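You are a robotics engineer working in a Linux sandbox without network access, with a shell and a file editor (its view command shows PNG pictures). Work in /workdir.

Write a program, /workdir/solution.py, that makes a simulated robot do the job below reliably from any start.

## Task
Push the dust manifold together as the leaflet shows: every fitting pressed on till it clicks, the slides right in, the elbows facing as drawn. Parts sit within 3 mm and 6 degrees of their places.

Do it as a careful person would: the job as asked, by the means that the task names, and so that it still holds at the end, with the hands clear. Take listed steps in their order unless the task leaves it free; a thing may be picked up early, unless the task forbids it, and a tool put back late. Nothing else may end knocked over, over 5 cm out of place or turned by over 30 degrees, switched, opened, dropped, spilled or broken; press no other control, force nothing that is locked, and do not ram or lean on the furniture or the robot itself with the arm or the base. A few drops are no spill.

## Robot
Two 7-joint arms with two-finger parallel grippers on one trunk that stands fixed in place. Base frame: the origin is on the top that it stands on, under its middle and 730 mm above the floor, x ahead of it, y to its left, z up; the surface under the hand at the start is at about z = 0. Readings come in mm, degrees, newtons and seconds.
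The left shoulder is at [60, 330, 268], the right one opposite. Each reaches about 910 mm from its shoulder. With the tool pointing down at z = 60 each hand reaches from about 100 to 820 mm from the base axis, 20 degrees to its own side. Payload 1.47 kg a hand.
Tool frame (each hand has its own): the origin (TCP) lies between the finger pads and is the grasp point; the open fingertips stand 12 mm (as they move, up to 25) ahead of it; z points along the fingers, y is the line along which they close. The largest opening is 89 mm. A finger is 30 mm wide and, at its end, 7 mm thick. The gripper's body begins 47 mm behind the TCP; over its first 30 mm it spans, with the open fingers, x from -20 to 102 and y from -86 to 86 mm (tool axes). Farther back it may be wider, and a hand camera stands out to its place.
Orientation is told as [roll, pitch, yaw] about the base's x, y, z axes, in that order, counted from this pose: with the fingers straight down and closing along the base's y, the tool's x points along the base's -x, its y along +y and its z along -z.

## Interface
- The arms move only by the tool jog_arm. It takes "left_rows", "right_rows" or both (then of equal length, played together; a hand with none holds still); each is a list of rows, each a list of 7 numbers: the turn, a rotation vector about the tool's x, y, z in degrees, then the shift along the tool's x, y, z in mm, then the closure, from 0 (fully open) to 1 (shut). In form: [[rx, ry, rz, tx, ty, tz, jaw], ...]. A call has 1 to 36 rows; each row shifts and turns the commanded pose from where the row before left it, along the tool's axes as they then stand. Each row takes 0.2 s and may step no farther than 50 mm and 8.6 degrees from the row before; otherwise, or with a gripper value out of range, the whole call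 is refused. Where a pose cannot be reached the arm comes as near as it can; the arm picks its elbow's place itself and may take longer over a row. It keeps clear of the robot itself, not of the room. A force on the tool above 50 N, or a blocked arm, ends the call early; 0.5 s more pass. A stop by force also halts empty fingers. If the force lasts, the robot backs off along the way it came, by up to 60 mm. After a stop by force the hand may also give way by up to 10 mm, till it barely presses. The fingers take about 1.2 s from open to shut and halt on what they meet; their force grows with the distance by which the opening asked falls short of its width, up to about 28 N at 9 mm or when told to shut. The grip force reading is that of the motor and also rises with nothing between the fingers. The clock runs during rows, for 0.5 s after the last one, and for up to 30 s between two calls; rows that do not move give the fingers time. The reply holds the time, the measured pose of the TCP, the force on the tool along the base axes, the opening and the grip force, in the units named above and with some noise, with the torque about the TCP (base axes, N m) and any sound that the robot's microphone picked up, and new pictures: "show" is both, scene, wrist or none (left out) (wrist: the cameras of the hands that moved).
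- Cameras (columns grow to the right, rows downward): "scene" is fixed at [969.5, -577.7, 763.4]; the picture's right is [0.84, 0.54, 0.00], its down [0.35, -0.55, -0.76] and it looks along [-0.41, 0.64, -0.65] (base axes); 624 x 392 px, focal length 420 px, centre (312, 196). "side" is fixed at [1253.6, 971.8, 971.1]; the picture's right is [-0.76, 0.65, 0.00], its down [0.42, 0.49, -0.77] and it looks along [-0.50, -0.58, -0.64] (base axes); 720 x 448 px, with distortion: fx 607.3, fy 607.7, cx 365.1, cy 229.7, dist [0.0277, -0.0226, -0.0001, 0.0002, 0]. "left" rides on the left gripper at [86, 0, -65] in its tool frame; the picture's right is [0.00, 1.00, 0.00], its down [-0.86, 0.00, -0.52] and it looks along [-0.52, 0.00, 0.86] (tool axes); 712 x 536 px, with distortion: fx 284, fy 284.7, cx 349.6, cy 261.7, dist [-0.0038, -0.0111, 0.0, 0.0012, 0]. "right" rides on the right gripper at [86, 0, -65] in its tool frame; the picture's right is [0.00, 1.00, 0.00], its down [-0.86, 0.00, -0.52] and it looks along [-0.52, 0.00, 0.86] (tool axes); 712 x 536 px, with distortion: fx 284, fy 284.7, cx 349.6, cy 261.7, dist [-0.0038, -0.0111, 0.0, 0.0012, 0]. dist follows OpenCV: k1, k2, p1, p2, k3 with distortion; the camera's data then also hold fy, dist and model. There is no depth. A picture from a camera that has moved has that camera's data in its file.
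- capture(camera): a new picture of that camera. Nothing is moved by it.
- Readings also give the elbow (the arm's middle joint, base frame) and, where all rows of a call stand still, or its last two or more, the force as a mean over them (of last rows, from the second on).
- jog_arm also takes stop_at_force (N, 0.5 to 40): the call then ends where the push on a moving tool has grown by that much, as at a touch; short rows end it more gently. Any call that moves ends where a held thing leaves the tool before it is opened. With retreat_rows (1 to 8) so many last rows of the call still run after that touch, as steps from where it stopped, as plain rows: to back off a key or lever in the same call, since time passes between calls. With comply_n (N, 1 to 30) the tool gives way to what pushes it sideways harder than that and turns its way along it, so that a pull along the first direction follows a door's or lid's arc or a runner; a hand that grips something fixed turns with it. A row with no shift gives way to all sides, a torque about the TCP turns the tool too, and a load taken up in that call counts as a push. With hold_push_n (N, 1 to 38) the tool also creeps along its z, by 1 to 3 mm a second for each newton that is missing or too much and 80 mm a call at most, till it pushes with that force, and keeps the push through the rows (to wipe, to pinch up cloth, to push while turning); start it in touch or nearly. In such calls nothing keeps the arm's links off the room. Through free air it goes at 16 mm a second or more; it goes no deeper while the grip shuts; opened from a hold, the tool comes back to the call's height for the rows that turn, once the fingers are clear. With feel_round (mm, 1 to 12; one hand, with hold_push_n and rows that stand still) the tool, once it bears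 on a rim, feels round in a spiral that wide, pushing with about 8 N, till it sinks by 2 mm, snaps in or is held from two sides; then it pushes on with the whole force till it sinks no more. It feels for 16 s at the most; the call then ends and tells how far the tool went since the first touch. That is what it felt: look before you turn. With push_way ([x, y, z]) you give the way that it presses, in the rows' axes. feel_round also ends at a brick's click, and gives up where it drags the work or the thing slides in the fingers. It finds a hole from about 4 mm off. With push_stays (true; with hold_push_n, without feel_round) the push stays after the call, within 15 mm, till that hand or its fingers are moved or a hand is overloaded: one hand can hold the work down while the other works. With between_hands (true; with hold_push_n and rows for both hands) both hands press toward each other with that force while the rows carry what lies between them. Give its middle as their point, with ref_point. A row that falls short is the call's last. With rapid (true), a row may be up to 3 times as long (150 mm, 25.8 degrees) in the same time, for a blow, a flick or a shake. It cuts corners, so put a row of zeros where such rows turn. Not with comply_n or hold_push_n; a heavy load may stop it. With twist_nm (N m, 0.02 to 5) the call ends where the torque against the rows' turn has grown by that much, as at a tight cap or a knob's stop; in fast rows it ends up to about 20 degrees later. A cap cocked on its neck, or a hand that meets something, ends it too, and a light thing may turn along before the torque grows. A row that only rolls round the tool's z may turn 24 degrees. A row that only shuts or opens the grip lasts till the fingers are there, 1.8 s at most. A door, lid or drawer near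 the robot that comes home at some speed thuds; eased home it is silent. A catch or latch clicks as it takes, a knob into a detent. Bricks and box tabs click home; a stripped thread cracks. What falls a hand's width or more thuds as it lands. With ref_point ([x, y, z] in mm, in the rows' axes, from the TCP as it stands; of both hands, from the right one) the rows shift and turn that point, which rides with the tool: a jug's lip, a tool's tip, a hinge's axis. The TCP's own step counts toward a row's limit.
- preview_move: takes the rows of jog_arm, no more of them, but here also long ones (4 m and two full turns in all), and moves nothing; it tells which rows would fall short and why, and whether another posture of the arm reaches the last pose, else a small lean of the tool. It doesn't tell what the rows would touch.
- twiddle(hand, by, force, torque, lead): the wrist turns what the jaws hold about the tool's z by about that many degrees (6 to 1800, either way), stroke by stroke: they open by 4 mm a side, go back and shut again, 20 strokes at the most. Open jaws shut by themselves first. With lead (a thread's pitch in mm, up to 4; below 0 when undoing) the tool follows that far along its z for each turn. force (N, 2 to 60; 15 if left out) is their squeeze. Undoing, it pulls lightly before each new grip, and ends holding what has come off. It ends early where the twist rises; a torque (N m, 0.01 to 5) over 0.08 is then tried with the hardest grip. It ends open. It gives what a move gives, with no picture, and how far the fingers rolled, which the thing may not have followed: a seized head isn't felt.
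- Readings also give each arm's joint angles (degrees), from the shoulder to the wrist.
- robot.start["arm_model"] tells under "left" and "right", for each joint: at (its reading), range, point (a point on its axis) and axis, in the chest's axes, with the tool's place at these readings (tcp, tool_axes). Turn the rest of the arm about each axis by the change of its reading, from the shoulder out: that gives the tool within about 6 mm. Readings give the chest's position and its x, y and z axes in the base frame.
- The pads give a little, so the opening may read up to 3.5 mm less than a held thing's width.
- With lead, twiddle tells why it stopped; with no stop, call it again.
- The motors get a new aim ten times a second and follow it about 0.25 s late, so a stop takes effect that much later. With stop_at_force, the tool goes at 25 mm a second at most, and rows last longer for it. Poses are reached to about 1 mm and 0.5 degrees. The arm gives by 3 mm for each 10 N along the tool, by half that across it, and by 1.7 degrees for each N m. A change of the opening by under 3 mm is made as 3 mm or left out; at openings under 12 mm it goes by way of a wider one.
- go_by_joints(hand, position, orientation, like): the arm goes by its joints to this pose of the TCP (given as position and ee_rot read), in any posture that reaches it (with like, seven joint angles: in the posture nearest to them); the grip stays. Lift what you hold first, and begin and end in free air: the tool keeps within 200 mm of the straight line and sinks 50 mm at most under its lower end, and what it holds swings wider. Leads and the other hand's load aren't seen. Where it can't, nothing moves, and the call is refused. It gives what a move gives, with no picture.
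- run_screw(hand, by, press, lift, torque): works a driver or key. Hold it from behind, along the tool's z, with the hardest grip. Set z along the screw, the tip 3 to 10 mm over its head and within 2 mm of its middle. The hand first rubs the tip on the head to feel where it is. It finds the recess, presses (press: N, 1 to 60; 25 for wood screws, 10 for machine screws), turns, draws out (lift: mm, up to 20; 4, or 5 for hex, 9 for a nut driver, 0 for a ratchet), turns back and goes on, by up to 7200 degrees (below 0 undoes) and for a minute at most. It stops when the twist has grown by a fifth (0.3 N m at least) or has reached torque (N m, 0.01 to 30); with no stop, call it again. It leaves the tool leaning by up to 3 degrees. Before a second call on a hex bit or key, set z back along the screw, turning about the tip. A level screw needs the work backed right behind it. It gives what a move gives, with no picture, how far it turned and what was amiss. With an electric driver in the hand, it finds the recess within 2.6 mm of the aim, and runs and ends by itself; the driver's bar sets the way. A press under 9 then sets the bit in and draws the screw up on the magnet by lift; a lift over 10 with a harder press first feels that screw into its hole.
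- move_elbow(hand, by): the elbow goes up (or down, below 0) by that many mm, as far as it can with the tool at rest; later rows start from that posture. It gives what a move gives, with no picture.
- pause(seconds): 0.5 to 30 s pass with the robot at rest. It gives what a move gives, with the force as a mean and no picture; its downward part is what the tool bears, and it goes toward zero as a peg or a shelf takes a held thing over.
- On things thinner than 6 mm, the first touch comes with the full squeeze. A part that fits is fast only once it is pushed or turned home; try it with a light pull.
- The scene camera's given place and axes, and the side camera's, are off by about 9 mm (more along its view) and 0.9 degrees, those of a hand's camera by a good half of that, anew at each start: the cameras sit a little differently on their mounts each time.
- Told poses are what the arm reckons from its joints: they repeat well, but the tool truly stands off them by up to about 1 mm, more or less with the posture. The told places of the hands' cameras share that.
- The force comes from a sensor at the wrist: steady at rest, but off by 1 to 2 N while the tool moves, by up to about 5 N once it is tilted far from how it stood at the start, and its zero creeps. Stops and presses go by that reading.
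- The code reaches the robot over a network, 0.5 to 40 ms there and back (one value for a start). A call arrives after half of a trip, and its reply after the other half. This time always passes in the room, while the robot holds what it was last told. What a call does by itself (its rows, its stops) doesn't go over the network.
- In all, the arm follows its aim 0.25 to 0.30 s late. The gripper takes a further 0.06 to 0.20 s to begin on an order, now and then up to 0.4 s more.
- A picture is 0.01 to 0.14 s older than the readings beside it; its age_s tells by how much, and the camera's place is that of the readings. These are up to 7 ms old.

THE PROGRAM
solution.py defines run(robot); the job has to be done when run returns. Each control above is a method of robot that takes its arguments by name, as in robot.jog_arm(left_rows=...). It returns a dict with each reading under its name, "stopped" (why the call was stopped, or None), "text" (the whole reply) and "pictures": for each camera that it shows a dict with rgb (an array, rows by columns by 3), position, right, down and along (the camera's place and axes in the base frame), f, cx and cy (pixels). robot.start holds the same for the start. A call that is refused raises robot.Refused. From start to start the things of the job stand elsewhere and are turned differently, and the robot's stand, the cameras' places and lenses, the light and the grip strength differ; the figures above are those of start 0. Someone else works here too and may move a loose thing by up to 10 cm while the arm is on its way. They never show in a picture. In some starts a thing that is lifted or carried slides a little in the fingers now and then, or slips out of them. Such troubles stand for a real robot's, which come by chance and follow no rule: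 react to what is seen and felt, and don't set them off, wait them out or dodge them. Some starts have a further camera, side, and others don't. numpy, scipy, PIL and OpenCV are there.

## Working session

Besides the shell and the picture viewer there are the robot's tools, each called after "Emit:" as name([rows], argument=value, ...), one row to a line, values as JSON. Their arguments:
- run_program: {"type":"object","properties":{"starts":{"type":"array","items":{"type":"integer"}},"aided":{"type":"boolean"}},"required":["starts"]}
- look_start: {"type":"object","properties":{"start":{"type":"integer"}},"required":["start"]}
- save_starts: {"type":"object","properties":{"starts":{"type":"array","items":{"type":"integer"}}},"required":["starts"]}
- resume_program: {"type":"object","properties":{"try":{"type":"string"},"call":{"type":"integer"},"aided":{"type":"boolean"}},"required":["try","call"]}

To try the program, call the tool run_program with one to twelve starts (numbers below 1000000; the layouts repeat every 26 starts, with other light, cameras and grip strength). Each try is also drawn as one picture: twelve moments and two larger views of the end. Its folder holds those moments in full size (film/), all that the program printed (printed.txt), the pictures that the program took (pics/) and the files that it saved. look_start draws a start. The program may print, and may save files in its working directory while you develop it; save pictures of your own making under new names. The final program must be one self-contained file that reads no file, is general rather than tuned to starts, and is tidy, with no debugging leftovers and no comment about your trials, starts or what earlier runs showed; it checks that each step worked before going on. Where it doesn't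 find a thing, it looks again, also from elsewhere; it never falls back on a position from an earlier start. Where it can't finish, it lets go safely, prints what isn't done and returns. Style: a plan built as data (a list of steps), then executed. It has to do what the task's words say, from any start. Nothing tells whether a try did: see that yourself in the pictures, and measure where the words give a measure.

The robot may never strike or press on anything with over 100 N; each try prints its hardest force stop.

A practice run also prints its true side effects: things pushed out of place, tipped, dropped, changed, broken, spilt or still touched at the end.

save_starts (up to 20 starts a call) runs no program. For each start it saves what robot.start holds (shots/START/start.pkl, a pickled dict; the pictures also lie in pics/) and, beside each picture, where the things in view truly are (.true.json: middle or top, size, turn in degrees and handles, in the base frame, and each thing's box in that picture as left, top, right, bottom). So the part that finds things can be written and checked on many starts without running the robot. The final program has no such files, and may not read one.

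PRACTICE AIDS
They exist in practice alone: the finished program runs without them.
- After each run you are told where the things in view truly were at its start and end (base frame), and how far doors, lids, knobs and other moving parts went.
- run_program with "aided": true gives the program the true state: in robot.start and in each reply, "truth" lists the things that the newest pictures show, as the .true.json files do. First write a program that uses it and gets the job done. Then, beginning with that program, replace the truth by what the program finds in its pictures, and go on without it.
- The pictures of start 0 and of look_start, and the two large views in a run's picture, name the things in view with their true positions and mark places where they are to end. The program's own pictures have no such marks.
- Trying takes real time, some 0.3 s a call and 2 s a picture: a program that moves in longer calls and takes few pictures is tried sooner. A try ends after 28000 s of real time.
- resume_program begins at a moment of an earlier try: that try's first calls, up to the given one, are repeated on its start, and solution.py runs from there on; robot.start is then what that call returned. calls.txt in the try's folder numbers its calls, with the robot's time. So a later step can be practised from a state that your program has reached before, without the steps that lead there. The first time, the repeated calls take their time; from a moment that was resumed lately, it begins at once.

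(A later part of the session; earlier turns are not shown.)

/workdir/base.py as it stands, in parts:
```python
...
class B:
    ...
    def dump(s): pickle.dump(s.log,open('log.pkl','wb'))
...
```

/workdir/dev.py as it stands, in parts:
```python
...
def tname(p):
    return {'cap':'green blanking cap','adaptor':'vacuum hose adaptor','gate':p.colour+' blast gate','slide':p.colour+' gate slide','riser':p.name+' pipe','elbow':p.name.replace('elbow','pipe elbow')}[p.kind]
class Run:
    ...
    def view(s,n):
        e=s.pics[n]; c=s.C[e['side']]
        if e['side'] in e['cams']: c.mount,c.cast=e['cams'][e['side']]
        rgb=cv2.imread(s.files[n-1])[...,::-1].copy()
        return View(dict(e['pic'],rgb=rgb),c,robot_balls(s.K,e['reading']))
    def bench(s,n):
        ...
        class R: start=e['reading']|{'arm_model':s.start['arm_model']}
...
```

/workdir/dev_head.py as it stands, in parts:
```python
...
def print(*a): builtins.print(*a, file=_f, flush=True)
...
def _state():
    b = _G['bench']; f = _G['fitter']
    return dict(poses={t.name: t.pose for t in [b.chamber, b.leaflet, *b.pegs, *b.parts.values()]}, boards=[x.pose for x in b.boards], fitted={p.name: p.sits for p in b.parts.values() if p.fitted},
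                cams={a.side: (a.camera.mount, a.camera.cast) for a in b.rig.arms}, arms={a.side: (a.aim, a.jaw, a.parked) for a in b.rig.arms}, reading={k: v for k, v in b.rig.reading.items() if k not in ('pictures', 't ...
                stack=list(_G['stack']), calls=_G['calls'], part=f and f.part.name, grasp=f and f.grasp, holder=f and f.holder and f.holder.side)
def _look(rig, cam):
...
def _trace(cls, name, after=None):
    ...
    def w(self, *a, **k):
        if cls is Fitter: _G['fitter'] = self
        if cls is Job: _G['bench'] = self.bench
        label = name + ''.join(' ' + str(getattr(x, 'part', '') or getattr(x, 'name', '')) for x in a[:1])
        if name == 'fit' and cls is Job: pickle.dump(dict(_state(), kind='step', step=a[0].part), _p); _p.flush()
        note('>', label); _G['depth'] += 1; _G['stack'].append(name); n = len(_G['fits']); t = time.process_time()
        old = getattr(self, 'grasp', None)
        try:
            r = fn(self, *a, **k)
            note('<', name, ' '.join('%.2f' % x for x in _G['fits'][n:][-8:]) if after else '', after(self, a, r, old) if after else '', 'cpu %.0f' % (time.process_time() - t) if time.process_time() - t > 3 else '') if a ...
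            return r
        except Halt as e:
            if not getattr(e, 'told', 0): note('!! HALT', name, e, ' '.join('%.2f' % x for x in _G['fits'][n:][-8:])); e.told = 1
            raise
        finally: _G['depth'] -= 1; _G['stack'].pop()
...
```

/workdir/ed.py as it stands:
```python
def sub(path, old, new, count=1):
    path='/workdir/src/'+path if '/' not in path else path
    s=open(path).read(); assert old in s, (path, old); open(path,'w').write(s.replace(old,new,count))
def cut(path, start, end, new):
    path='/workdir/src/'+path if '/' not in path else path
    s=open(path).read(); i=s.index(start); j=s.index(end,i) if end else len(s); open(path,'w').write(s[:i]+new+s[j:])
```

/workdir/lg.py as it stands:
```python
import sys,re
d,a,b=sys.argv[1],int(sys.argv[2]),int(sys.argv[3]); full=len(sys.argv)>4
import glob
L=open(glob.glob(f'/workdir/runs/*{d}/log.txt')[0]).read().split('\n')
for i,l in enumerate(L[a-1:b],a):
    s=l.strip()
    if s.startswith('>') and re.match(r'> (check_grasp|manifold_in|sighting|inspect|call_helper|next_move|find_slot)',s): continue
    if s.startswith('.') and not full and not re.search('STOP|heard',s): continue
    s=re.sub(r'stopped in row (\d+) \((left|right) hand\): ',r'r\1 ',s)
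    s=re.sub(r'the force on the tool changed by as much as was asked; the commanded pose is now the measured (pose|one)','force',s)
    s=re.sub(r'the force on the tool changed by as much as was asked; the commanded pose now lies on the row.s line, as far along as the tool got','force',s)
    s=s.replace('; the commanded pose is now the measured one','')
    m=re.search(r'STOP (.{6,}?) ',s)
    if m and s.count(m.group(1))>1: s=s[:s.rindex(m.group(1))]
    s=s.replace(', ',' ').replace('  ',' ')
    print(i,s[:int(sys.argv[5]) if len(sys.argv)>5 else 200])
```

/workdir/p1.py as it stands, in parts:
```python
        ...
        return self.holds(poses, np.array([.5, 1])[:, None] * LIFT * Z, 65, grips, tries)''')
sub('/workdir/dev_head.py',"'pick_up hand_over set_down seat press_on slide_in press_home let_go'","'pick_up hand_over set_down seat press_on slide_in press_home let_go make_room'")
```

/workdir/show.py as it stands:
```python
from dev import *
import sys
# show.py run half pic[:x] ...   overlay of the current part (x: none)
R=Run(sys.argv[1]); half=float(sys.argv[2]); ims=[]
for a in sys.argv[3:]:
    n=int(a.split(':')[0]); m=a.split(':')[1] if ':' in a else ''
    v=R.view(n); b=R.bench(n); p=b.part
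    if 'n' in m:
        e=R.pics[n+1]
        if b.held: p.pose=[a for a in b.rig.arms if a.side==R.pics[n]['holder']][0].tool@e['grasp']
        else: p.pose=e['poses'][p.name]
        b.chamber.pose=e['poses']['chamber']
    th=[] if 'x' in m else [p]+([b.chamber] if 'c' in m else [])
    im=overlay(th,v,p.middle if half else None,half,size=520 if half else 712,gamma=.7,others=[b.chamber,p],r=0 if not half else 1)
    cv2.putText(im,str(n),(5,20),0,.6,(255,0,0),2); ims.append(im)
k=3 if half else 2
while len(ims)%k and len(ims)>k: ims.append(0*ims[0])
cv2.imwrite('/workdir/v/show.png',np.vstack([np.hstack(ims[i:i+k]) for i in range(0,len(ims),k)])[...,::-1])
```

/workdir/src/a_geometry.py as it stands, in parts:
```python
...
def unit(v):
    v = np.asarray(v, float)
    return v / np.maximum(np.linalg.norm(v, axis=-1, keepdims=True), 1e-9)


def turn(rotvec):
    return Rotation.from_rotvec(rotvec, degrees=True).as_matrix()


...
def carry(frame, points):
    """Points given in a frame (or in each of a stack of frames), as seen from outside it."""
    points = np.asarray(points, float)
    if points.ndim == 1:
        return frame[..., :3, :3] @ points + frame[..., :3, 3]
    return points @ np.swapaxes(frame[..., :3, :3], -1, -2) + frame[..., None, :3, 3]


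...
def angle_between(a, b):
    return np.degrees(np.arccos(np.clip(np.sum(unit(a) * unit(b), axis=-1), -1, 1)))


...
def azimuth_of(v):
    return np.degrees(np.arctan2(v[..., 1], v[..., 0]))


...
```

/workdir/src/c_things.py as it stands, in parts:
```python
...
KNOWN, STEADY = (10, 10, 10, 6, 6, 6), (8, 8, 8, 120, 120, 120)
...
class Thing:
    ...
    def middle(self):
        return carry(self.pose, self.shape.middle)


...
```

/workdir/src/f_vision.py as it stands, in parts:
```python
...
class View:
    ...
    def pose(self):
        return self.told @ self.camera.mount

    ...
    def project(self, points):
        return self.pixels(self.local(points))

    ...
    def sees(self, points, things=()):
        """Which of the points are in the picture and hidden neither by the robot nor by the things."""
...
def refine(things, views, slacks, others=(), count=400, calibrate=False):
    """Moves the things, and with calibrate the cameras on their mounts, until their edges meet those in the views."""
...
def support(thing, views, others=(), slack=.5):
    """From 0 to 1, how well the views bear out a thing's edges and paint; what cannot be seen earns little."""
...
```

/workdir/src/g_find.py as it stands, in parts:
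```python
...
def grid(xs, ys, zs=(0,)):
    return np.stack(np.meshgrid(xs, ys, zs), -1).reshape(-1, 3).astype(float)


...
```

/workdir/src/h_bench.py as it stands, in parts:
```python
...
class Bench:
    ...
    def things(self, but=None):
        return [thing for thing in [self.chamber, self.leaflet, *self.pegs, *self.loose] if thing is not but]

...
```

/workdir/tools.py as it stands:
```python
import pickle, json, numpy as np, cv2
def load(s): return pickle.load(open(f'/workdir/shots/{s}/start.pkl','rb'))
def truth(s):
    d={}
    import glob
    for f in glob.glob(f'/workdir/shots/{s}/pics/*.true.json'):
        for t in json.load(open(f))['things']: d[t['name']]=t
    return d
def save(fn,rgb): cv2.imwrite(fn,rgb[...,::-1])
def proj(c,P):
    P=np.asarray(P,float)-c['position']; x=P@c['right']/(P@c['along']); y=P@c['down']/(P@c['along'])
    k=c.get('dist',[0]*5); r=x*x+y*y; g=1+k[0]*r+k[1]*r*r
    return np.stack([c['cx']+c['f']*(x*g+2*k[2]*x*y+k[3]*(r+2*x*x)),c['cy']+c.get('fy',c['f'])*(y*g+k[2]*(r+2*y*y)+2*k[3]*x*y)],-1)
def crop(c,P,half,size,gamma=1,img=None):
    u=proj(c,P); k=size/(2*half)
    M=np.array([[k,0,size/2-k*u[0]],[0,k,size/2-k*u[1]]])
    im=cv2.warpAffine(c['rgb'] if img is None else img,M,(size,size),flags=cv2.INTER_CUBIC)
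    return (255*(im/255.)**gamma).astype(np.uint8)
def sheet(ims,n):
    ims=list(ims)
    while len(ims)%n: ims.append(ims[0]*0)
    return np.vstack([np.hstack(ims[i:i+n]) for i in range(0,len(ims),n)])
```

View /workdir/runs/016_start104/film.png

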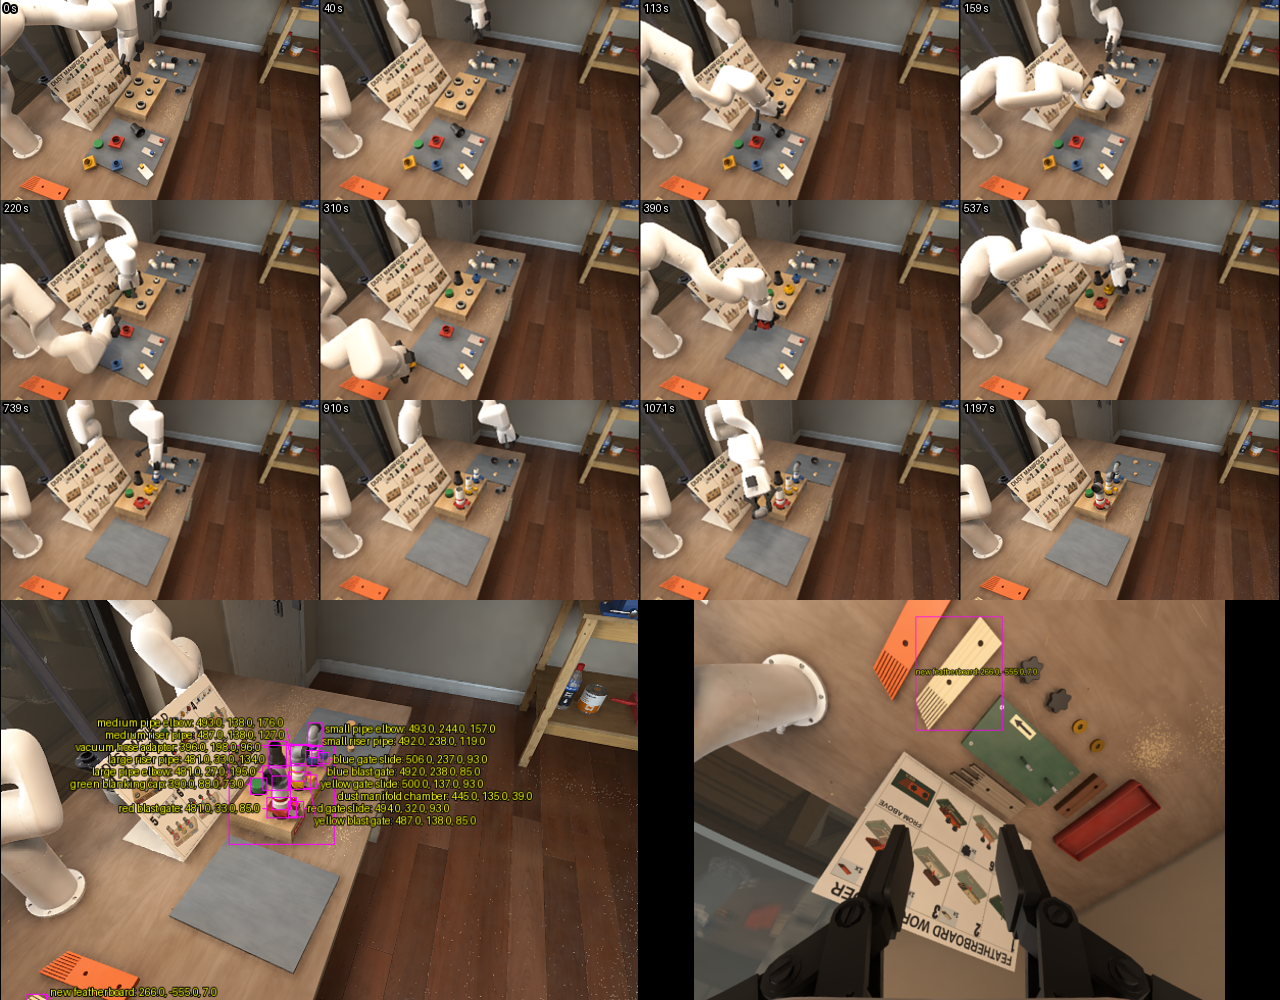

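```bash
cd /workdir && python lg.py 016_start113 527 548 f | cut -c1-170; python lg.py 016_start113 611 632 f | cut -c1-250;  python lg.py 016_start113 936 950 f | cut -c1-170
```

```text
527 > fit blue gate
528 > confirm blue gate
529 . #382 754s go_ r [372.3 -669.3 432.7] F [0.2 0.0 -1.0] w 88.7 dq 0
530 . #383 757s go_ r [585.7 -419.8 433.4] F [-0.7 -1.4 -1.5] w 88.7 dq 1
531 . #384 759s go_ r [459.8 -92.6 272.9] F [-1.9 -1.8 0.0] w 88.7 dq 1
532 . #385 761s go_ r [198.7 -146.0 152.8] F [-1.0 -0.6 0.5] w 88.7 dq 3
533 . #386 PIC 89 right
534 . #387 763s go_ r [245.5 -152.2 123.2] F [-0.6 -0.5 1.5] w 88.7 dq 3
535 . #388 PIC 90 right
537 . #389 765s go_ r [278.7 -272.6 157.7] F [-0.8 -0.5 2.0] w 88.7 dq 1
538 . #390 PIC 91 right
539 . #391 768s go_ r [589.1 -176.2 124.7] F [-1.4 -1.2 -0.5] w 88.7 dq 1
540 . #392 770s go_ r [233.1 -139.1 135.6] F [-0.2 0.2 1.0] w 88.7 dq 7
541 . #393 PIC 92 right
542 < find_slot nan nan nan -0.07 -0.10 -0.29 nan -0.07 True
543 < confirm nan nan nan -0.07 -0.10 -0.29 nan -0.07 True err [0.9 1.2 0.7] tilt 1.3/0 yaw -90.1/-180.0
545 < next_move 1.5 l41/1 l41/0
546 > pick_up
547 . #394 772s go_ r [368.7 -373.7 247.8] F [0.0 -0.4 1.1] w 88.7 dq 2
548 . #395 774s go_ r [216.9 -602.5 391.2] F [-0.3 -0.5 0.0] w 88.7 dq 0
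611 > fit yellow gate
612 > confirm yellow gate
613 . #437 832s go_ l [472.5 445.1 291.6] F [0.1 -0.1 -0.1] w 52.1 dq 0
614 . #438 834s go_ l [216.6 601.9 390.7] F [0.2 -0.1 0.0] w 52.1 dq 1
615 . #439 836s go_ r [474.7 -75.5 126.3] F [-1.4 -1.8 0.3] w 88.7 dq 0
616 . #440 838s go_ r [244.3 -129.6 159.0] F [-1.0 -1.0 -0.2] w 88.7 dq 2
617 . #441 PIC 101 right
618 . #442 840s go_ r [497.9 -11.6 302.9] F [-1.6 -2.1 0.3] w 88.7 dq 1
619 . #443 842s go_ r [344.2 -116.4 126.5] F [-0.4 -0.5 1.5] w 88.7 dq 3
620 . #444 PIC 102 right
622 < find_slot nan 0.07 -0.13 -0.06 True
623 < confirm 0.61 nan 0.07 -0.13 -0.06 True err [0.7 1.6 1. ] tilt 0.9/0 yaw 126.3/-144.0
625 < next_move 1.3 l48/1 l48/0
626 > pick_up
627 . #445 845s go_ r [410.6 -399.0 252.8] F [-0.6 -0.6 1.1] w 88.7 dq 1
628 . #446 848s go_ r [219.0 -602.0 390.9] F [-0.7 -1.2 0.3] w 88.7 dq 0
629 . #447 849s jog l [217.3 601.7 390.4] F [0.3 0.1 -0.4] w 59.3
630 . #448 850s go_ l [249.1 595.7 380.5] F [0.3 -0.3 -0.9] w 59.3 dq 51 STOP stopped (left hand): the force on the tool passed its limit at 55 N (the readings are from after the stop) stops so far: 1 the
631 !! HALT pick_up the left arm fell short: stopped (left hand): the force on the tool passed its limit at 55 N (the readings are from after the stop)
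632 > let_go
936 > fit yellow gate
937 > confirm yellow gate
938 . #614 1169s go_ l [501.6 347.9 299.8] F [-0.1 0.0 0.0] w 67.3 dq 8 stops so far: 8 the hardest at 55 N
939 . #615 1172s go_ l [218.0 603.2 390.5] F [0.2 -0.1 0.0] w 67.3 dq 0 stops so far: 8 the hardest at 55 N
940 . #616 1175s go_ r [575.1 -238.0 414.8] F [-1.6 -2.1 -0.1] w 88.7 dq 0 stops so far: 8 the hardest at 55 N
941 . #617 1178s go_ r [242.9 -129.3 158.4] F [-0.6 -0.8 0.0] w 88.7 dq 2 stops so far: 8 the hardest at 55 N
942 . #618 PIC 133 right
943 . #619 1180s go_ r [495.7 -9.5 301.0] F [-1.9 -1.6 0.7] w 88.7 dq 0 stops so far: 8 the hardest at 55 N
944 . #620 1182s go_ r [344.6 -115.6 126.6] F [0.1 0.2 1.7] w 88.7 dq 4 stops so far: 8 the hardest at 55 N
945 . #621 PIC 134 right
947 < find_slot nan 0.07 -0.10 -0.08 True
948 < confirm 0.57 nan 0.07 -0.10 -0.08 True err [0.5 1.4 1.4] tilt 1.2/0 yaw 126.4/-144.0
950 < next_move 1.3 l48/1 l48/0
```

```bash
cd /workdir && sed -n 60,104p src/g_find.py; python - <<'E'
import json,glob,collections
names=collections.Counter()
for s in range(26):
    T={}
    for f in glob.glob(f'shots/{s}/pics/*.true.json'):
        d=json.load(open(f))
        for t in (d if isinstance(d,list) else d.get('things',d.get('truth'))): T[t['name']]=t
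    o=[(n,t.get('centre'),t.get('size')) for n,t in T.items() if not any(k in n for k in('gate','riser','elbow','cap','adaptor','chamber','board ','fitting board','manifold')) and t.get('size',[0,0,0])[2]>40]
    print(s,[(n[:22],[int(x) for x in c],int(z[2])) for n,c,z in o])
E
```

```text
    if np.linalg.norm(a.middle - b.middle) > a.shape.radius + b.shape.radius:
        return False
    a, b = sorted((a, b), key=lambda thing: thing.shape.radius)
    apart = b.shape.tree.query(carry(inverse(b.pose) @ a.pose, evenly(a.shape.points, 150)), distance_upper_bound=4)[0]
    return np.isfinite(apart).mean() > .3


def views_of(point, views, others, count):
    """The views that show a point best, from directions that differ."""
    views = [view for view in views if view.sees(point[None], others)[0]]
    rays = unit([view.eye - point for view in views]).reshape(-1, 3)
    merits, chosen = np.array([min(view.scale_at(point), 1.6) * view.local(point)[2] / np.linalg.norm(view.eye - point)
                               for view in views]), []
    for _ in range(min(count, len(views))):
        chosen.append(merits.argmax())
        merits *= np.minimum(angle_between(rays, rays[chosen[-1]]) / 40, 1)
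    return [views[i] for i in dict.fromkeys(chosen)]


def votes(points, views, others=()):
    """For each paint and point, from 0 to 1, how far the views agree that the point has that paint."""
    sums, weights = np.zeros((len(PAINTS), len(points)), np.float32), np.full(len(points), .7)
    for view in views:
        seen = view.sees(points, others)
        columns, rows = np.round(view.project(points[seen])).astype(int).T
        weight = np.minimum((350 / np.linalg.norm(points[seen] - view.eye, axis=1)) ** 3, 1.5)
        sums[:, seen] += view.paints[:, rows, columns] * weight / 255
        weights[seen] += weight
    return sums / weights


def slot_shade(gate, views, others):
    """How much darker a gate is where its slot should be than above and below; nan where no view shows that side well."""
    face = carry(gate.pose, grid(np.linspace(-.8, .8, 9) * gate.radius, [-gate.radius - 8], (17, np.mean(SLOT), 26.7)))
    shades, weights = [], []
    for view in views:
        pixels = view.project(face).reshape(-1, 3, 2).astype(np.float32)
        seen = view.sees(face, others).reshape(-1, 3).all(1)
        along, up = unit(pixels[-1, 1] - pixels[0, 1]), pixels[4, 2] - pixels[4, 0]
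        height = abs(along[0] * up[1] - along[1] * up[0]) / 2
        if seen.sum() > 3 and height > 2.2 and angle_between(view.eye - gate.middle, -gate.pose[:3, 1]) < 72:
            light = np.log(cv2.remap(view.image, pixels, None, cv2.INTER_LINEAR).max(2) + .02)[seen]
            shades.append(2 * np.median(light[:, ::2].min(1) - light[:, 1]))
            weights.append(seen.sum() * height ** 2)
    return np.average(shades, weights=weights) if shades else np.nan
0 []
1 []
2 []
3 []
4 []
5 []
6 []
7 []
8 []
9 []
10 []
11 []
12 []
13 []
14 []
15 []
16 []
17 []
18 []
19 []
20 []
21 []
22 []
23 []
24 []
25 []
```

```bash
cd /workdir && export OMP_NUM_THREADS=1 OPENBLAS_NUM_THREADS=1; python show.py 016_start113 45 89:x 90:x 91:x 92:x 101:x 102:x && echo ok; sed -n '628,630p' runs/016_start113/log.txt | cut -c1-600;  python - <<'E'
import json,glob,collections
for s in range(26):
    T={}
    for f in glob.glob(f'shots/{s}/pics/*.true.json'):
        d=json.load(open(f))
        for t in (d if isinstance(d,list) else d.get('things',d.get('truth'))): T[t['name']]=t
    o=[(n,t.get('centre') or t.get('top'),t.get('size')) for n,t in T.items() if not any(k in n for k in('gate','riser','elbow','cap','adaptor','chamber','fitting board','manifold'))]
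    print(s,[(n[:14],[int(x) for x in c]) for n,c,z in o][:5])
E
```

```text
ok
     . #446 848s go_ r [219.0, -602.0, 390.9] F [-0.7, -1.2, 0.3] w 88.7  dq 0 
     . #447 849s jog l [217.3, 601.7, 390.4] F [0.3, 0.1, -0.4] w 59.3   
     . #448 850s go_ l [249.1, 595.7, 380.5] F [0.3, -0.3, -0.9] w 59.3  dq 51 STOP stopped (left hand): the force on the tool passed its limit at 55 N (the readings are from after the stop); the commanded pose is now the measured one stops so far: 1, the hardest at 55 N stopped (left hand): the force on the tool passed its limit at 55 N (the readings are from after the stop); the commanded pose is now the measured one
0 []
1 []
2 []
3 []
4 []
5 []
6 []
7 []
8 []
9 []
10 []
11 []
12 []
13 []
14 []
15 []
16 []
17 []
18 []
19 []
20 []
21 []
22 []
23 []
24 []
25 []
```

View /workdir/v/show.png

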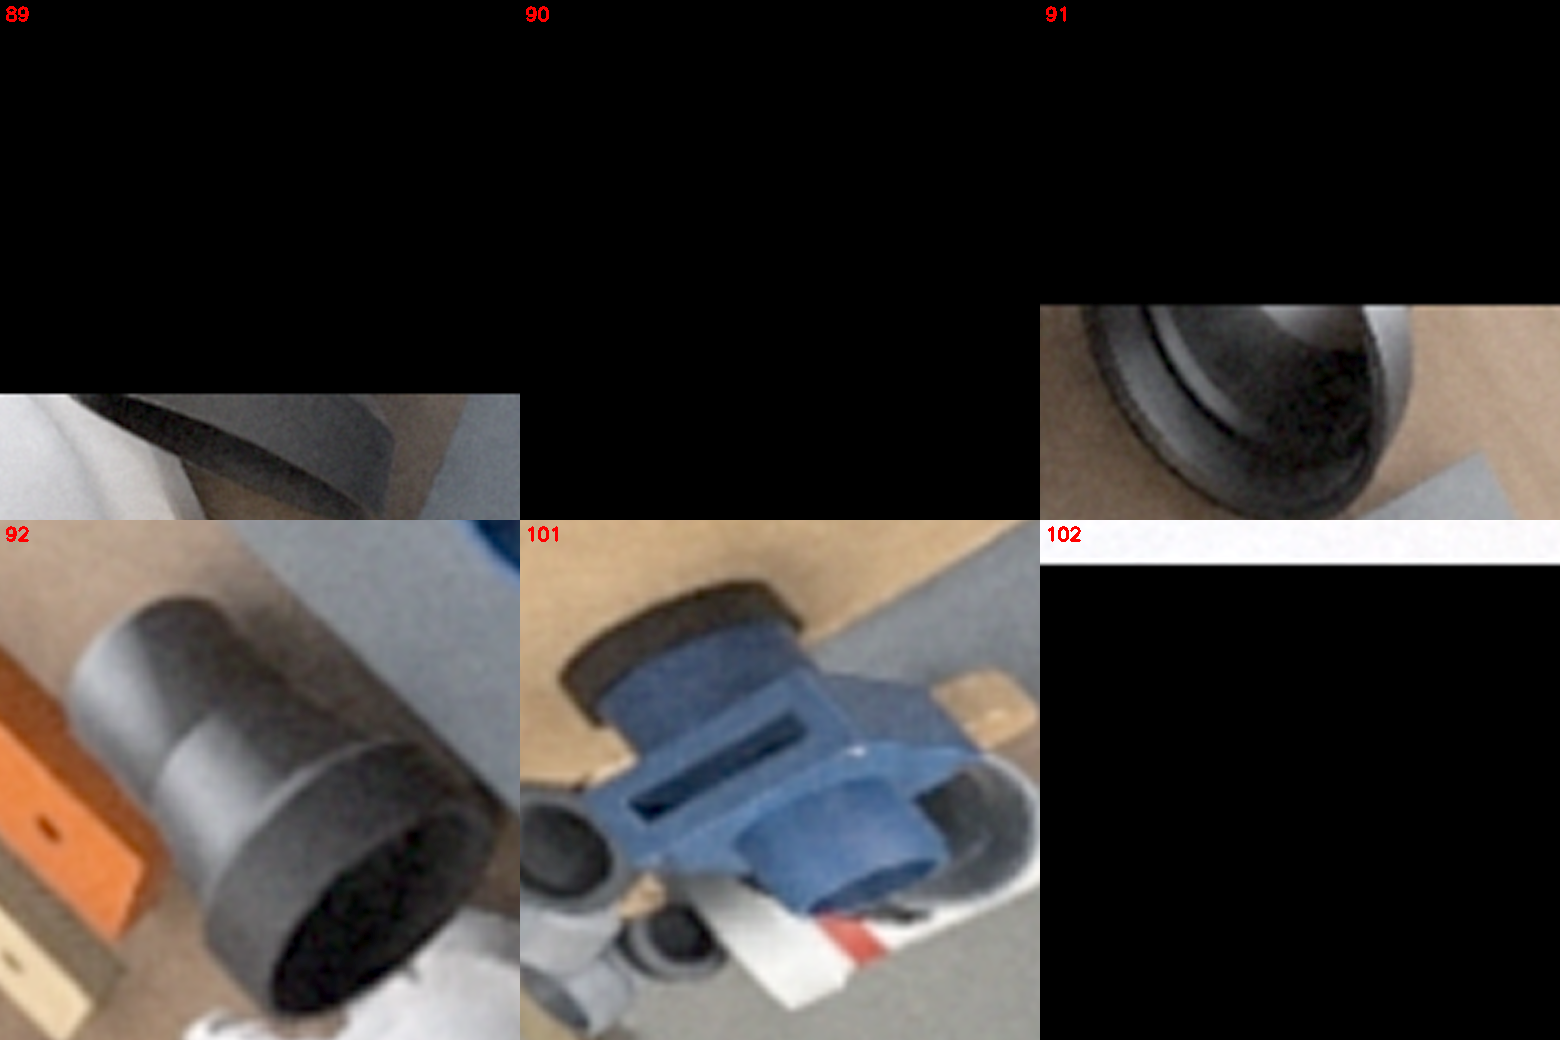

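```bash
cd /workdir && export OMP_NUM_THREADS=1 OPENBLAS_NUM_THREADS=1; python - <<'E'
from ed import *
sub('/workdir/show.py',"p=b.part\n","p=b.part\n    if len(a.split(':'))>2: p=b.parts[a.split(':')[2].replace('_',' ')]\n")
sub('/workdir/dev_head.py',"        if cls is Fitter: _G['fitter'] = self\n","        if cls is Fitter: _G['fitter'] = self\n        if name == 'confirm': _G['fitter'] = None; _G['sought'] = a[0].name\n")
sub('/workdir/dev_head.py',"part=f and f.part.name,","part=f.part.name if f else _G.get('sought'),")
E
python show.py 016_start113 45 89:n:blue_gate 90:n:blue_gate 91:n:blue_gate 92:n:blue_gate 101:n:yellow_gate 102:n:yellow_gate && echo ok
```

```text
ok
```

View /workdir/v/show.png

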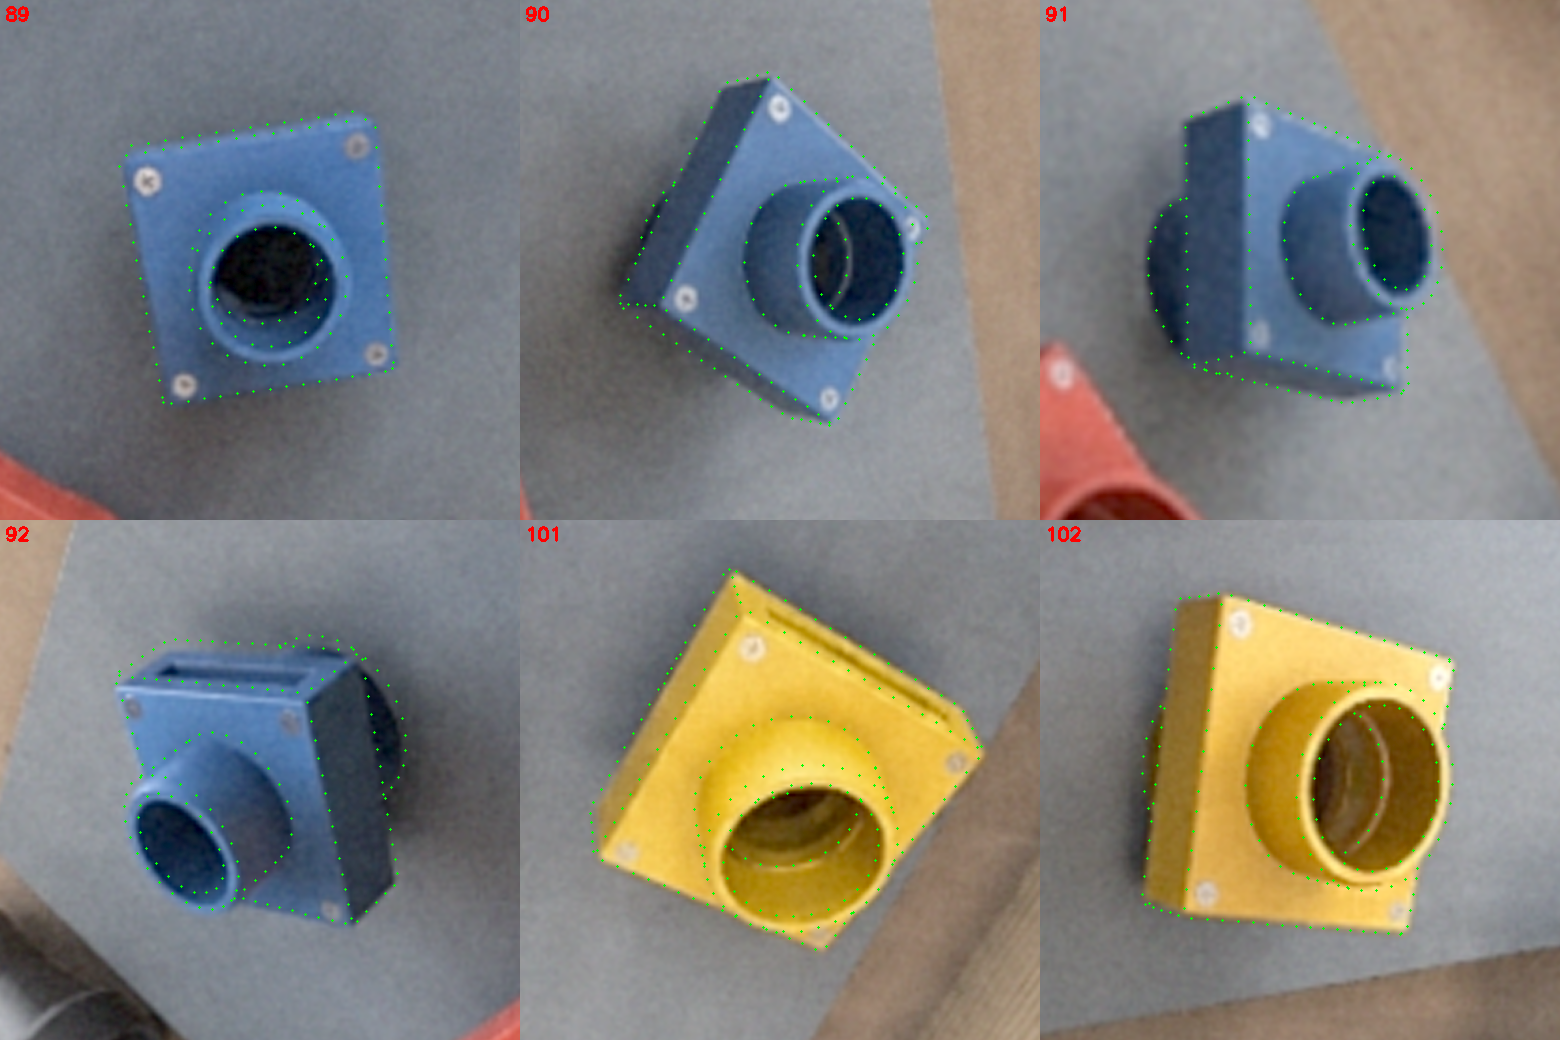

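```bash
cd /workdir && export OMP_NUM_THREADS=1 OPENBLAS_NUM_THREADS=1; cat src/f_vision.py | sed -n 1,238p
```

```text
# ---------------------------------------------------------------- pictures

class Camera:
    """A camera, how it sits compared with what is told of it, and its latest cast of colour and brightness."""

    def __init__(self, name):
        self.name, self.mount, self.cast = name, np.eye(4), np.zeros(3)


class View:
    """A picture, the camera that took it and how much of it the robot covered."""
    BORDER, HEADINGS = 80, 8

    def __init__(self, picture, camera, robot_balls):
        self.picture, self.camera, self.robot_balls = picture, camera, robot_balls
        axes = np.transpose([picture["right"], picture["down"], picture["along"]])
        self.told = pose(picture["position"], Rotation.from_matrix(axes).as_matrix())
        self.focal = np.array([picture["f"], picture.get("fy", picture["f"])], float)
        self.centre = np.array([picture["cx"], picture["cy"]], float)
        self.size = np.array(picture["rgb"].shape[1::-1])
        self.lens = [float(k) for k in picture.get("dist", np.zeros(5))]
        self.image = cv2.GaussianBlur(np.sqrt(picture["rgb"].astype(np.float32) / 255), (0, 0), .7)
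        self.cast, self.covered_for, self.covered, self.cue_maps = camera.cast, None, None, {}

    @property
    def pose(self):
        return self.told @ self.camera.mount

    @property
    def eye(self):
        return self.pose[:3, 3]

    def local(self, points):
        return carry(inverse(self.pose), points)

    def pixels(self, local):
        """Where points in the camera's frame appear; those behind it land far outside the picture."""
        depth = np.maximum(local[..., 2], 1e-3)
        x, y = np.clip(local[..., 0] / depth, -50, 50), np.clip(local[..., 1] / depth, -50, 50)
        k1, k2, p1, p2, k3 = self.lens
        square = np.minimum(x * x + y * y, 1.3 * float(np.sum((self.size / 2 / self.focal) ** 2)))
        grown = 1 + square * (k1 + square * (k2 + square * k3)) + 2 * np.clip(p1 * y + p2 * x, -.1, .1)
        return np.stack([x * grown + p2 * square, y * grown + p1 * square], -1) * self.focal + self.centre

    def project(self, points):
        return self.pixels(self.local(points))

    def scale_at(self, point):
        """Pixels to a mm."""
        return self.focal[0] / max(self.local(point)[2], 30)

    @property
    def cover(self):
        """For each pixel, the depth at which the robot blocks it."""
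        if self.covered_for is not self.camera.mount:
            self.covered_for, self.covered = self.camera.mount, np.full(self.size[::-1], np.inf, np.float32)
            local, radii = self.local(self.robot_balls[:, :3]), self.robot_balls[:, 3]
            pixels, depths = self.pixels(local), local[:, 2]
            for i in np.argsort(-depths):
                if depths[i] > 1.5 * radii[i] and abs(pixels[i]).max() < 2000:
                    radius = self.focal[0] * radii[i] * np.linalg.norm(local[i]) / depths[i] ** 2
                    cv2.circle(self.covered, np.round(pixels[i]).astype(int).tolist(), int(radius) + 3, depths[i], -1)
        return self.covered

    def sees(self, points, things=()):
        """Which of the points are in the picture and hidden neither by the robot nor by the things."""
        local, eye = self.local(points), self.eye
        pixels = self.pixels(local)
        seen = np.all((pixels > 4) & (pixels < self.size - 5), axis=1) & (local[:, 2] > 20)
        seen[seen] = self.cover[tuple(pixels[seen, ::-1].astype(int).T)] > local[seen, 2]
        rays = unit(points - eye)
        for thing in things:
            off = thing.middle - eye
            near = seen & (off @ off - (rays @ off) ** 2 < thing.shape.radius ** 2)
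            if near.any():
                back = inverse(thing.pose)
                seen[near] = ~thing.shape.hides(carry(back, points[near]), carry(back, eye))
        return seen

    def tones(self):
        """The three measures by which paints are told apart, for each pixel."""
        red, green, blue = cv2.split(np.log(cv2.GaussianBlur(self.picture["rgb"], (0, 0), .8).astype(np.float32) + 8))
        return np.dstack([red - green, green - blue, (red + green + blue) / 3])

    def balance(self, things):
        """Takes out the picture's cast of colour and brightness, by the bare wood and the grey boards in it."""
        tones, casts = self.tones(), [np.tile(self.camera.cast, (20, 1))]
        for thing, (name, tone) in product(things, (("wood", (.21, .29, 5.15)), ("grey", (0, -.01, 4.7)))):
            points = carry(thing.pose, thing.shape.painted(name)[::20])
            columns, rows = np.round(self.project(points[self.sees(points, things)])).astype(int).T
            casts.append(tones[rows, columns] - tone)
        self.cast = self.camera.cast = np.median(np.vstack(casts), 0)
        self.cue_maps = {}
        self.__dict__.pop("paints", None)

    @cached_property
    def paints(self):
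        """For each paint and pixel, from 0 to 255, how well the two agree."""
        measures = list(zip(cv2.split(self.tones() - self.cast.astype(np.float32)), (.04, .04, .2)))
        return np.stack([(255 * np.prod([np.clip(.5 + np.minimum(value - low, high - value) / (2 * softness), 0, 1)
                                         for (value, softness), (low, high) in zip(measures, ranges)], 0)).astype(np.uint8)
                         for ranges in PAINTS.values()])

    @cached_property
    def edges(self):
        """For each heading and pixel, from 0 to 255, how clearly an edge runs that way."""
        dx, dy = (cv2.Sobel(self.image, cv2.CV_32F, *order, scale=1 / 8) for order in ((1, 0), (0, 1)))
        xx, yy, xy = (cv2.GaussianBlur(cv2.transform(a * b, np.ones((1, 3))), (0, 0), .8)
                      for a, b in ((dx, dx), (dy, dy), (dx, dy)))
        energy = xx + yy
        energy += .016 ** 2 + .3 * cv2.GaussianBlur(energy, (0, 0), 2.5)
        angles = 2 * np.pi * np.arange(self.HEADINGS) / self.HEADINGS
        return np.stack([(255 * np.maximum((yy - xx) * float(np.cos(a)) - 2 * xy * float(np.sin(a)), 0) / energy).astype(np.uint8)
                         for a in angles])

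    def cues(self, slack):
        """Half-size maps of the evidence for each heading of edge within so many pixels, and for each paint."""
        if slack not in self.cue_maps:
            disc = cv2.getStructuringElement(cv2.MORPH_ELLIPSE, (2 * slack + 1, 2 * slack + 1))
            edges = np.stack([cv2.GaussianBlur(cv2.dilate(edge, disc)[::2, ::2].astype(np.float32), (0, 0), .3 * slack)
                              for edge in self.edges])
            edges -= cv2.GaussianBlur(edges.mean(0), (0, 0), 1.5 * slack)
            maps = np.vstack([edges / 2, self.paints[:, ::2, ::2] * np.float32(.4) - 60]) * np.isinf(self.cover[::2, ::2])
            self.cue_maps[slack] = np.pad(maps.astype(np.int8), [(0, 0)] + 2 * [(self.BORDER, self.BORDER)])
        return self.cue_maps[slack]

    def nearest_edges(self, pixels, normals, width):
        """How far along each normal the likeliest edge lies, and how far it can be trusted."""
        offsets = np.arange(-np.ceil(2.5 * width + 1), np.ceil(2.5 * width + 1) + .1, .5)
        lines = (pixels[:, None] + offsets[:, None] * normals[:, None]).astype(np.float32)
        along = normals[:, None, ::-1].astype(np.float32) * np.float32([1.2, -1.2])
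        left, right = (cv2.remap(self.image, lines + aside, None, cv2.INTER_LINEAR, borderMode=cv2.BORDER_REPLICATE)
                       for aside in (along, -along))
        middle = (left + right) / 2
        slope = np.linalg.norm(middle[:, 2:] - middle[:, :-2], axis=2)
        skew = np.linalg.norm((left - right)[:, 2:-2], axis=2) / 2.4
        before, peak, after, offsets = slope[:, :-2], slope[:, 1:-1], slope[:, 2:], offsets[2:-2]
        trust = (peak >= before) * (peak > after) * peak ** 2 / (peak ** 2 + .018 ** 2 + 6 * skew ** 2)
        trust = trust * np.exp(-.5 * (offsets / width) ** 2)
        best = np.arange(len(pixels)), trust.argmax(1)
        bend = np.minimum(before[best] - 2 * peak[best] + after[best], -1e-9)
        return offsets[best[1]] + np.clip(.25 * (before[best] - after[best]) / bend, -.5, .5), trust[best]

    def measure(self, thing, others, slack, count):
        """For the thing's visible edge points: where they are, how a shift moves them, the misses and the trust."""
        points, tangents = thing.shape.edges(carry(inverse(thing.pose), self.eye), count)
        points, tangents = carry(thing.pose, points), tangents @ thing.pose[:3, :3].T
        seen = self.sees(points, others)
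        points, tangents = points[seen], tangents[seen]
        if not len(points):
            return points, points, np.zeros(0), np.zeros(0)
        pixels, *nudged = self.project(points + np.vstack([np.zeros(3), np.eye(3)])[:, None] * .01)
        rates = np.stack(nudged - pixels, 1) / .01
        normals = unit(np.einsum("ni,nij->nj", tangents, rates))[:, ::-1] * [1, -1]
        width = float(np.clip(slack * self.scale_at(points.mean(0)), .9, 14))
        misses, trust = self.nearest_edges(pixels, normals, width)
        return points, np.einsum("nij,nj->ni", rates, normals) / width, misses / width, trust


def twist(about, change):
    """A small shift and a turn about a point."""
    return shifted(turned_about(about, change[3:]), change[:3])


def refine(things, views, slacks, others=(), count=400, calibrate=False):
    """Moves the things, and with calibrate the cameras on their mounts, until their edges meet those in the views."""
    cameras = list({view.camera: 0 for view in views}) if calibrate else []
    block = {owner: slice(6 * i, 6 * i + 6) for i, owner in enumerate(things + cameras)}
    damping = np.diag(np.concatenate([thing.stiffness for thing in things] + [[.05] * 3 + [3] * 3 for _ in cameras]))
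    moved = np.zeros(len(damping))
    for slack in slacks:
        rates, misses, trusts = [], [], []
        for thing, view in product(things, views):
            points, pulls, miss, trust = view.measure(thing, [t for t in others if t is not thing], slack, count)
            rate = np.zeros((len(points), len(damping)))
            rate[:, block[thing]] = np.hstack([pulls, np.radians(np.cross(points - thing.middle, pulls))])
            if calibrate:
                axes = view.pose[:3, :3]
                rate[:, block[view.camera]] = -np.hstack([pulls @ axes, np.radians(np.cross(points - view.eye, pulls)) @ axes])
            rates.append(rate), misses.append(miss), trusts.append(trust)
        rates, misses, trusts = np.vstack(rates), np.concatenate(misses), np.concatenate(trusts)
        change = np.zeros(len(damping))
        for _ in range(5):
            weighted = rates.T * trusts / (1 + (misses - rates @ change) ** 2 / .6) ** 2
            change = np.linalg.solve(weighted @ rates + damping, weighted @ misses - damping @ moved)
        moved[:6 * len(things)] += change[:6 * len(things)]
        for thing in things:
            thing.pose = twist(thing.middle, change[block[thing]]) @ thing.pose
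        for camera in cameras:
            camera.mount = camera.mount @ twist(np.zeros(3), change[block[camera]])


def support(thing, views, others=(), slack=.5):
    """From 0 to 1, how well the views bear out a thing's edges and paint; what cannot be seen earns little."""
    others = [other for other in others if other is not thing]
    edges, paints = [np.full(25, .25)], [np.full(5, .5)]
    for view in views:
        edges.append(view.measure(thing, others, slack, 300)[3])
        points, paint = thing.shape.skin(carry(inverse(thing.pose), view.eye), 80)
        points = carry(thing.pose, points)
        seen = view.sees(points, others)
        columns, rows = np.round(view.project(points[seen])).astype(int).T
        paints.append(view.paints[paint[seen], rows, columns] / 255)
    return np.concatenate(edges).mean() * np.concatenate(paints).mean() ** (.15 if thing.in_shadow else .5)


def scan(shape, poses, shifts, views, slack):
    """Shifts each pose to where the shape's sketch suits the views best; gives the poses and their scores."""
    scores = np.zeros((len(poses), len(shifts)), np.float32)
    for view in views:
        maps = view.cues(int(np.clip(round(slack * view.scale_at(carry(poses, shape.middle).mean(0))), 1, 8)))
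        height, width = maps.shape[1:]
        for start in range(0, len(poses), 250):
            frames = inverse(view.pose) @ poses[start:start + 250]
            edges, tangents, skin, paints = shape.sketch(unit(inverse(frames)[:, :3, 3] - shape.middle))
            pixels = view.pixels(carry(frames, np.hstack([edges, skin])))
            ahead = view.pixels(carry(frames, edges + tangents)) - pixels[:, :edges.shape[1]]
            headings = np.round(azimuth_of(ahead) * view.HEADINGS / 180).astype(int) % view.HEADINGS
            spots = np.clip(pixels / 2 + view.BORDER + .5, view.BORDER / 2, np.subtract((width, height), view.BORDER / 2 + 1))
            spots = spots.astype(int) @ (1, width) + np.hstack([headings, paints + view.HEADINGS]) * height * width
            middles = carry(frames, shape.middle)[:, None]
            moves = (view.pixels(middles + shifts @ view.pose[:3, :3]) - view.pixels(middles)) / 2
            moves = np.round(np.clip(moves, -view.BORDER / 2, view.BORDER / 2)).astype(int) @ (1, width)
            cells = spots.astype(np.int32)[..., None] + moves.astype(np.int32)[:, None]
            scores[start:start + 250] += maps.ravel().take(cells).sum(1, dtype=np.int16)
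    return shifted(poses, shifts[scores.argmax(1)]), scores.max(1) / (shape.SKETCH_EDGES + shape.SKETCH_SKIN) / len(views)


def distinct(shape, poses, scores, count, apart):
    """The best poses that differ from each other by so many mm."""
    corners = carry(poses, shape.middle + .6 * (shape.high - shape.low) * np.vstack([np.eye(3), -np.eye(3)]))
    scores, chosen = scores.copy(), []
    while len(chosen) < count and np.isfinite(scores.max()):
        chosen.append(scores.argmax())
        scores[np.linalg.norm(corners - corners[chosen[-1]], axis=2).mean(1) < apart] = -np.inf
    return chosen
```

```bash
cd /workdir && export OMP_NUM_THREADS=1 OPENBLAS_NUM_THREADS=1; cat > t17.py <<'E'
from dev import *
import sys
def dip(l): return (np.minimum(np.maximum.accumulate(l),np.maximum.accumulate(l[::-1])[::-1])-l).max()
rows=[]
for d in sorted(glob.glob('runs/01[3-9]_*')+glob.glob('runs/02*'))[int(sys.argv[1])::2]:
    try: R=Run(d.split('/')[1])
    except Exception as e: continue
    if not R.steps: continue
    first=list(R.steps)[0]; T={}
    for e in R.pics.values():
        if e['calls']>R.steps[first]['calls']: break
        for t in e['truth'] or []: T.setdefault(t['name'],t)
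    try: b=R.bench(first)
    except Exception as e: print(d,e); continue
    for c in('blue','yellow','red'):
        g=b.parts[c+' gate']; t=T.get(c+' blast gate')
        if g.pose is None or not t or t['tilt']>25 or np.linalg.norm(g.middle-t['centre'])>5: continue
        sides=[g.pose@pose(rotation=turn(90*q*Z)) for q in range(4)]
        k=np.argmin([abs((azimuth_of(s[:3,0])-t['yaw']+180)%360-180) for s in sides])
        for n,e in R.pics.items():
            if e['side']=='scene' or e['poses'][g.name] is not None and np.linalg.norm(e['poses'][g.name][:3,3]-g.pose[:3,3])>4: continue
            if e['poses'][g.name] is None and e['calls']>R.steps[first]['calls']: continue
            if np.linalg.norm(np.array(e['pic']['position'])-g.middle)>380: continue
            v=R.view(n); v.camera.mount=R.steps[first]['cams'][e['side']][0]
            if not v.sees(g.middle[None],b.things(g))[0]: continue
            f=replace(g,stiffness=KNOWN); refine([f],[v],(2,1.4,1,.7),b.things(g))
            if support(f,[v],b.things(g),.7)<.3: continue
            for q in range(4):
                P=f.pose@pose(rotation=turn(90*q*Z)); r=g.radius
                ang=angle_between(v.eye-carry(P,(0,-r-8,22)),-P[:3,1])
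                if ang>78: continue
                face=carry(P,grid(np.r_[np.linspace(-.8,.8,9)*r,-r-5.2,r+5.2],[-r-8],np.linspace(16.5,26.7,18)))
                px=v.project(face).reshape(11,18,2).astype(np.float32); seen=v.sees(face,b.things(g)).reshape(11,18).all(1)
                if seen[:9].sum()<4: continue
                al,up=unit(px[8,9]-px[0,9]),px[4,-1]-px[4,0]; h=abs(al[0]*up[1]-al[1]*up[0])
                L=2*np.log(cv2.remap(v.image,px,None,cv2.INTER_LINEAR).max(2)+.02)
                mid=np.median(L[:9][seen[:9]],0); mar=L[9:].mean(0)
                rows.append((d[-8:],n,c,q==k,ang,h,dip(mid),dip(mid-mar) if seen[9:].all() else np.nan))
pickle.dump(rows,open('o%s.pkl'%sys.argv[1],'wb'))
E
(python t17.py 0 & python t17.py 1; wait) 2>&1 | tail; cat > t18.py <<'E'
import pickle,numpy as np
rows=pickle.load(open('o0.pkl','rb'))+pickle.load(open('o1.pkl','rb'))
np.set_printoptions(precision=2,suppress=True,linewidth=200)
for lo,hi in((2,4),(4,5),(5,6),(6,8),(8,11),(11,30)):
  for j in (6,7):
    a=np.array([r[j] for r in rows if r[3] and lo<=r[5]<hi]); b=np.array([r[j] for r in rows if not r[3] and lo<=r[5]<hi])
    a=np.sort(a[~np.isnan(a)]); b=np.sort(b[~np.isnan(b)])
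    print(lo,hi,j,'slot',len(a),a[:5],'med %.2f'%np.median(a) if len(a) else '','plain',len(b),b[-5:])
E
python t18.py
```

```text
2 4 6 slot 24 [0. 0. 0. 0. 0.] med 0.00 plain 35 [0.   0.   0.   0.   0.08]
2 4 7 slot 24 [0.   0.   0.   0.   0.01] med 0.02 plain 35 [0.01 0.01 0.02 0.03 0.03]
4 5 6 slot 13 [0.   0.   0.   0.   0.01] med 0.04 plain 66 [0.   0.   0.   0.02 0.05]
4 5 7 slot 13 [0.   0.   0.03 0.03 0.04] med 0.05 plain 66 [0.03 0.03 0.03 0.03 0.04]
5 6 6 slot 28 [0.   0.02 0.02 0.03 0.03] med 0.14 plain 45 [0.01 0.01 0.01 0.02 0.02]
5 6 7 slot 28 [0.   0.01 0.02 0.03 0.07] med 0.18 plain 41 [0.02 0.03 0.04 0.04 0.07]
6 8 6 slot 37 [0.09 0.11 0.11 0.11 0.12] med 0.24 plain 117 [0.02 0.02 0.15 0.35 0.35]
6 8 7 slot 35 [0.12 0.13 0.13 0.13 0.14] med 0.21 plain 111 [0.04 0.04 0.05 0.06 0.06]
8 11 6 slot 25 [0.21 0.24 0.25 0.31 0.36] med 0.49 plain 182 [0.02 0.02 0.02 0.03 0.05]
8 11 7 slot 25 [0.16 0.23 0.27 0.33 0.4 ] med 0.51 plain 138 [0.04 0.04 0.04 0.04 0.04]
11 30 6 slot 23 [0.38 0.59 0.64 0.7  0.7 ] med 0.79 plain 96 [0.02 0.03 0.03 0.04 0.19]
11 30 7 slot 18 [0.59 0.66 0.71 0.71 0.72] med 0.78 plain 82 [0.05 0.05 0.06 0.07 0.12]
```

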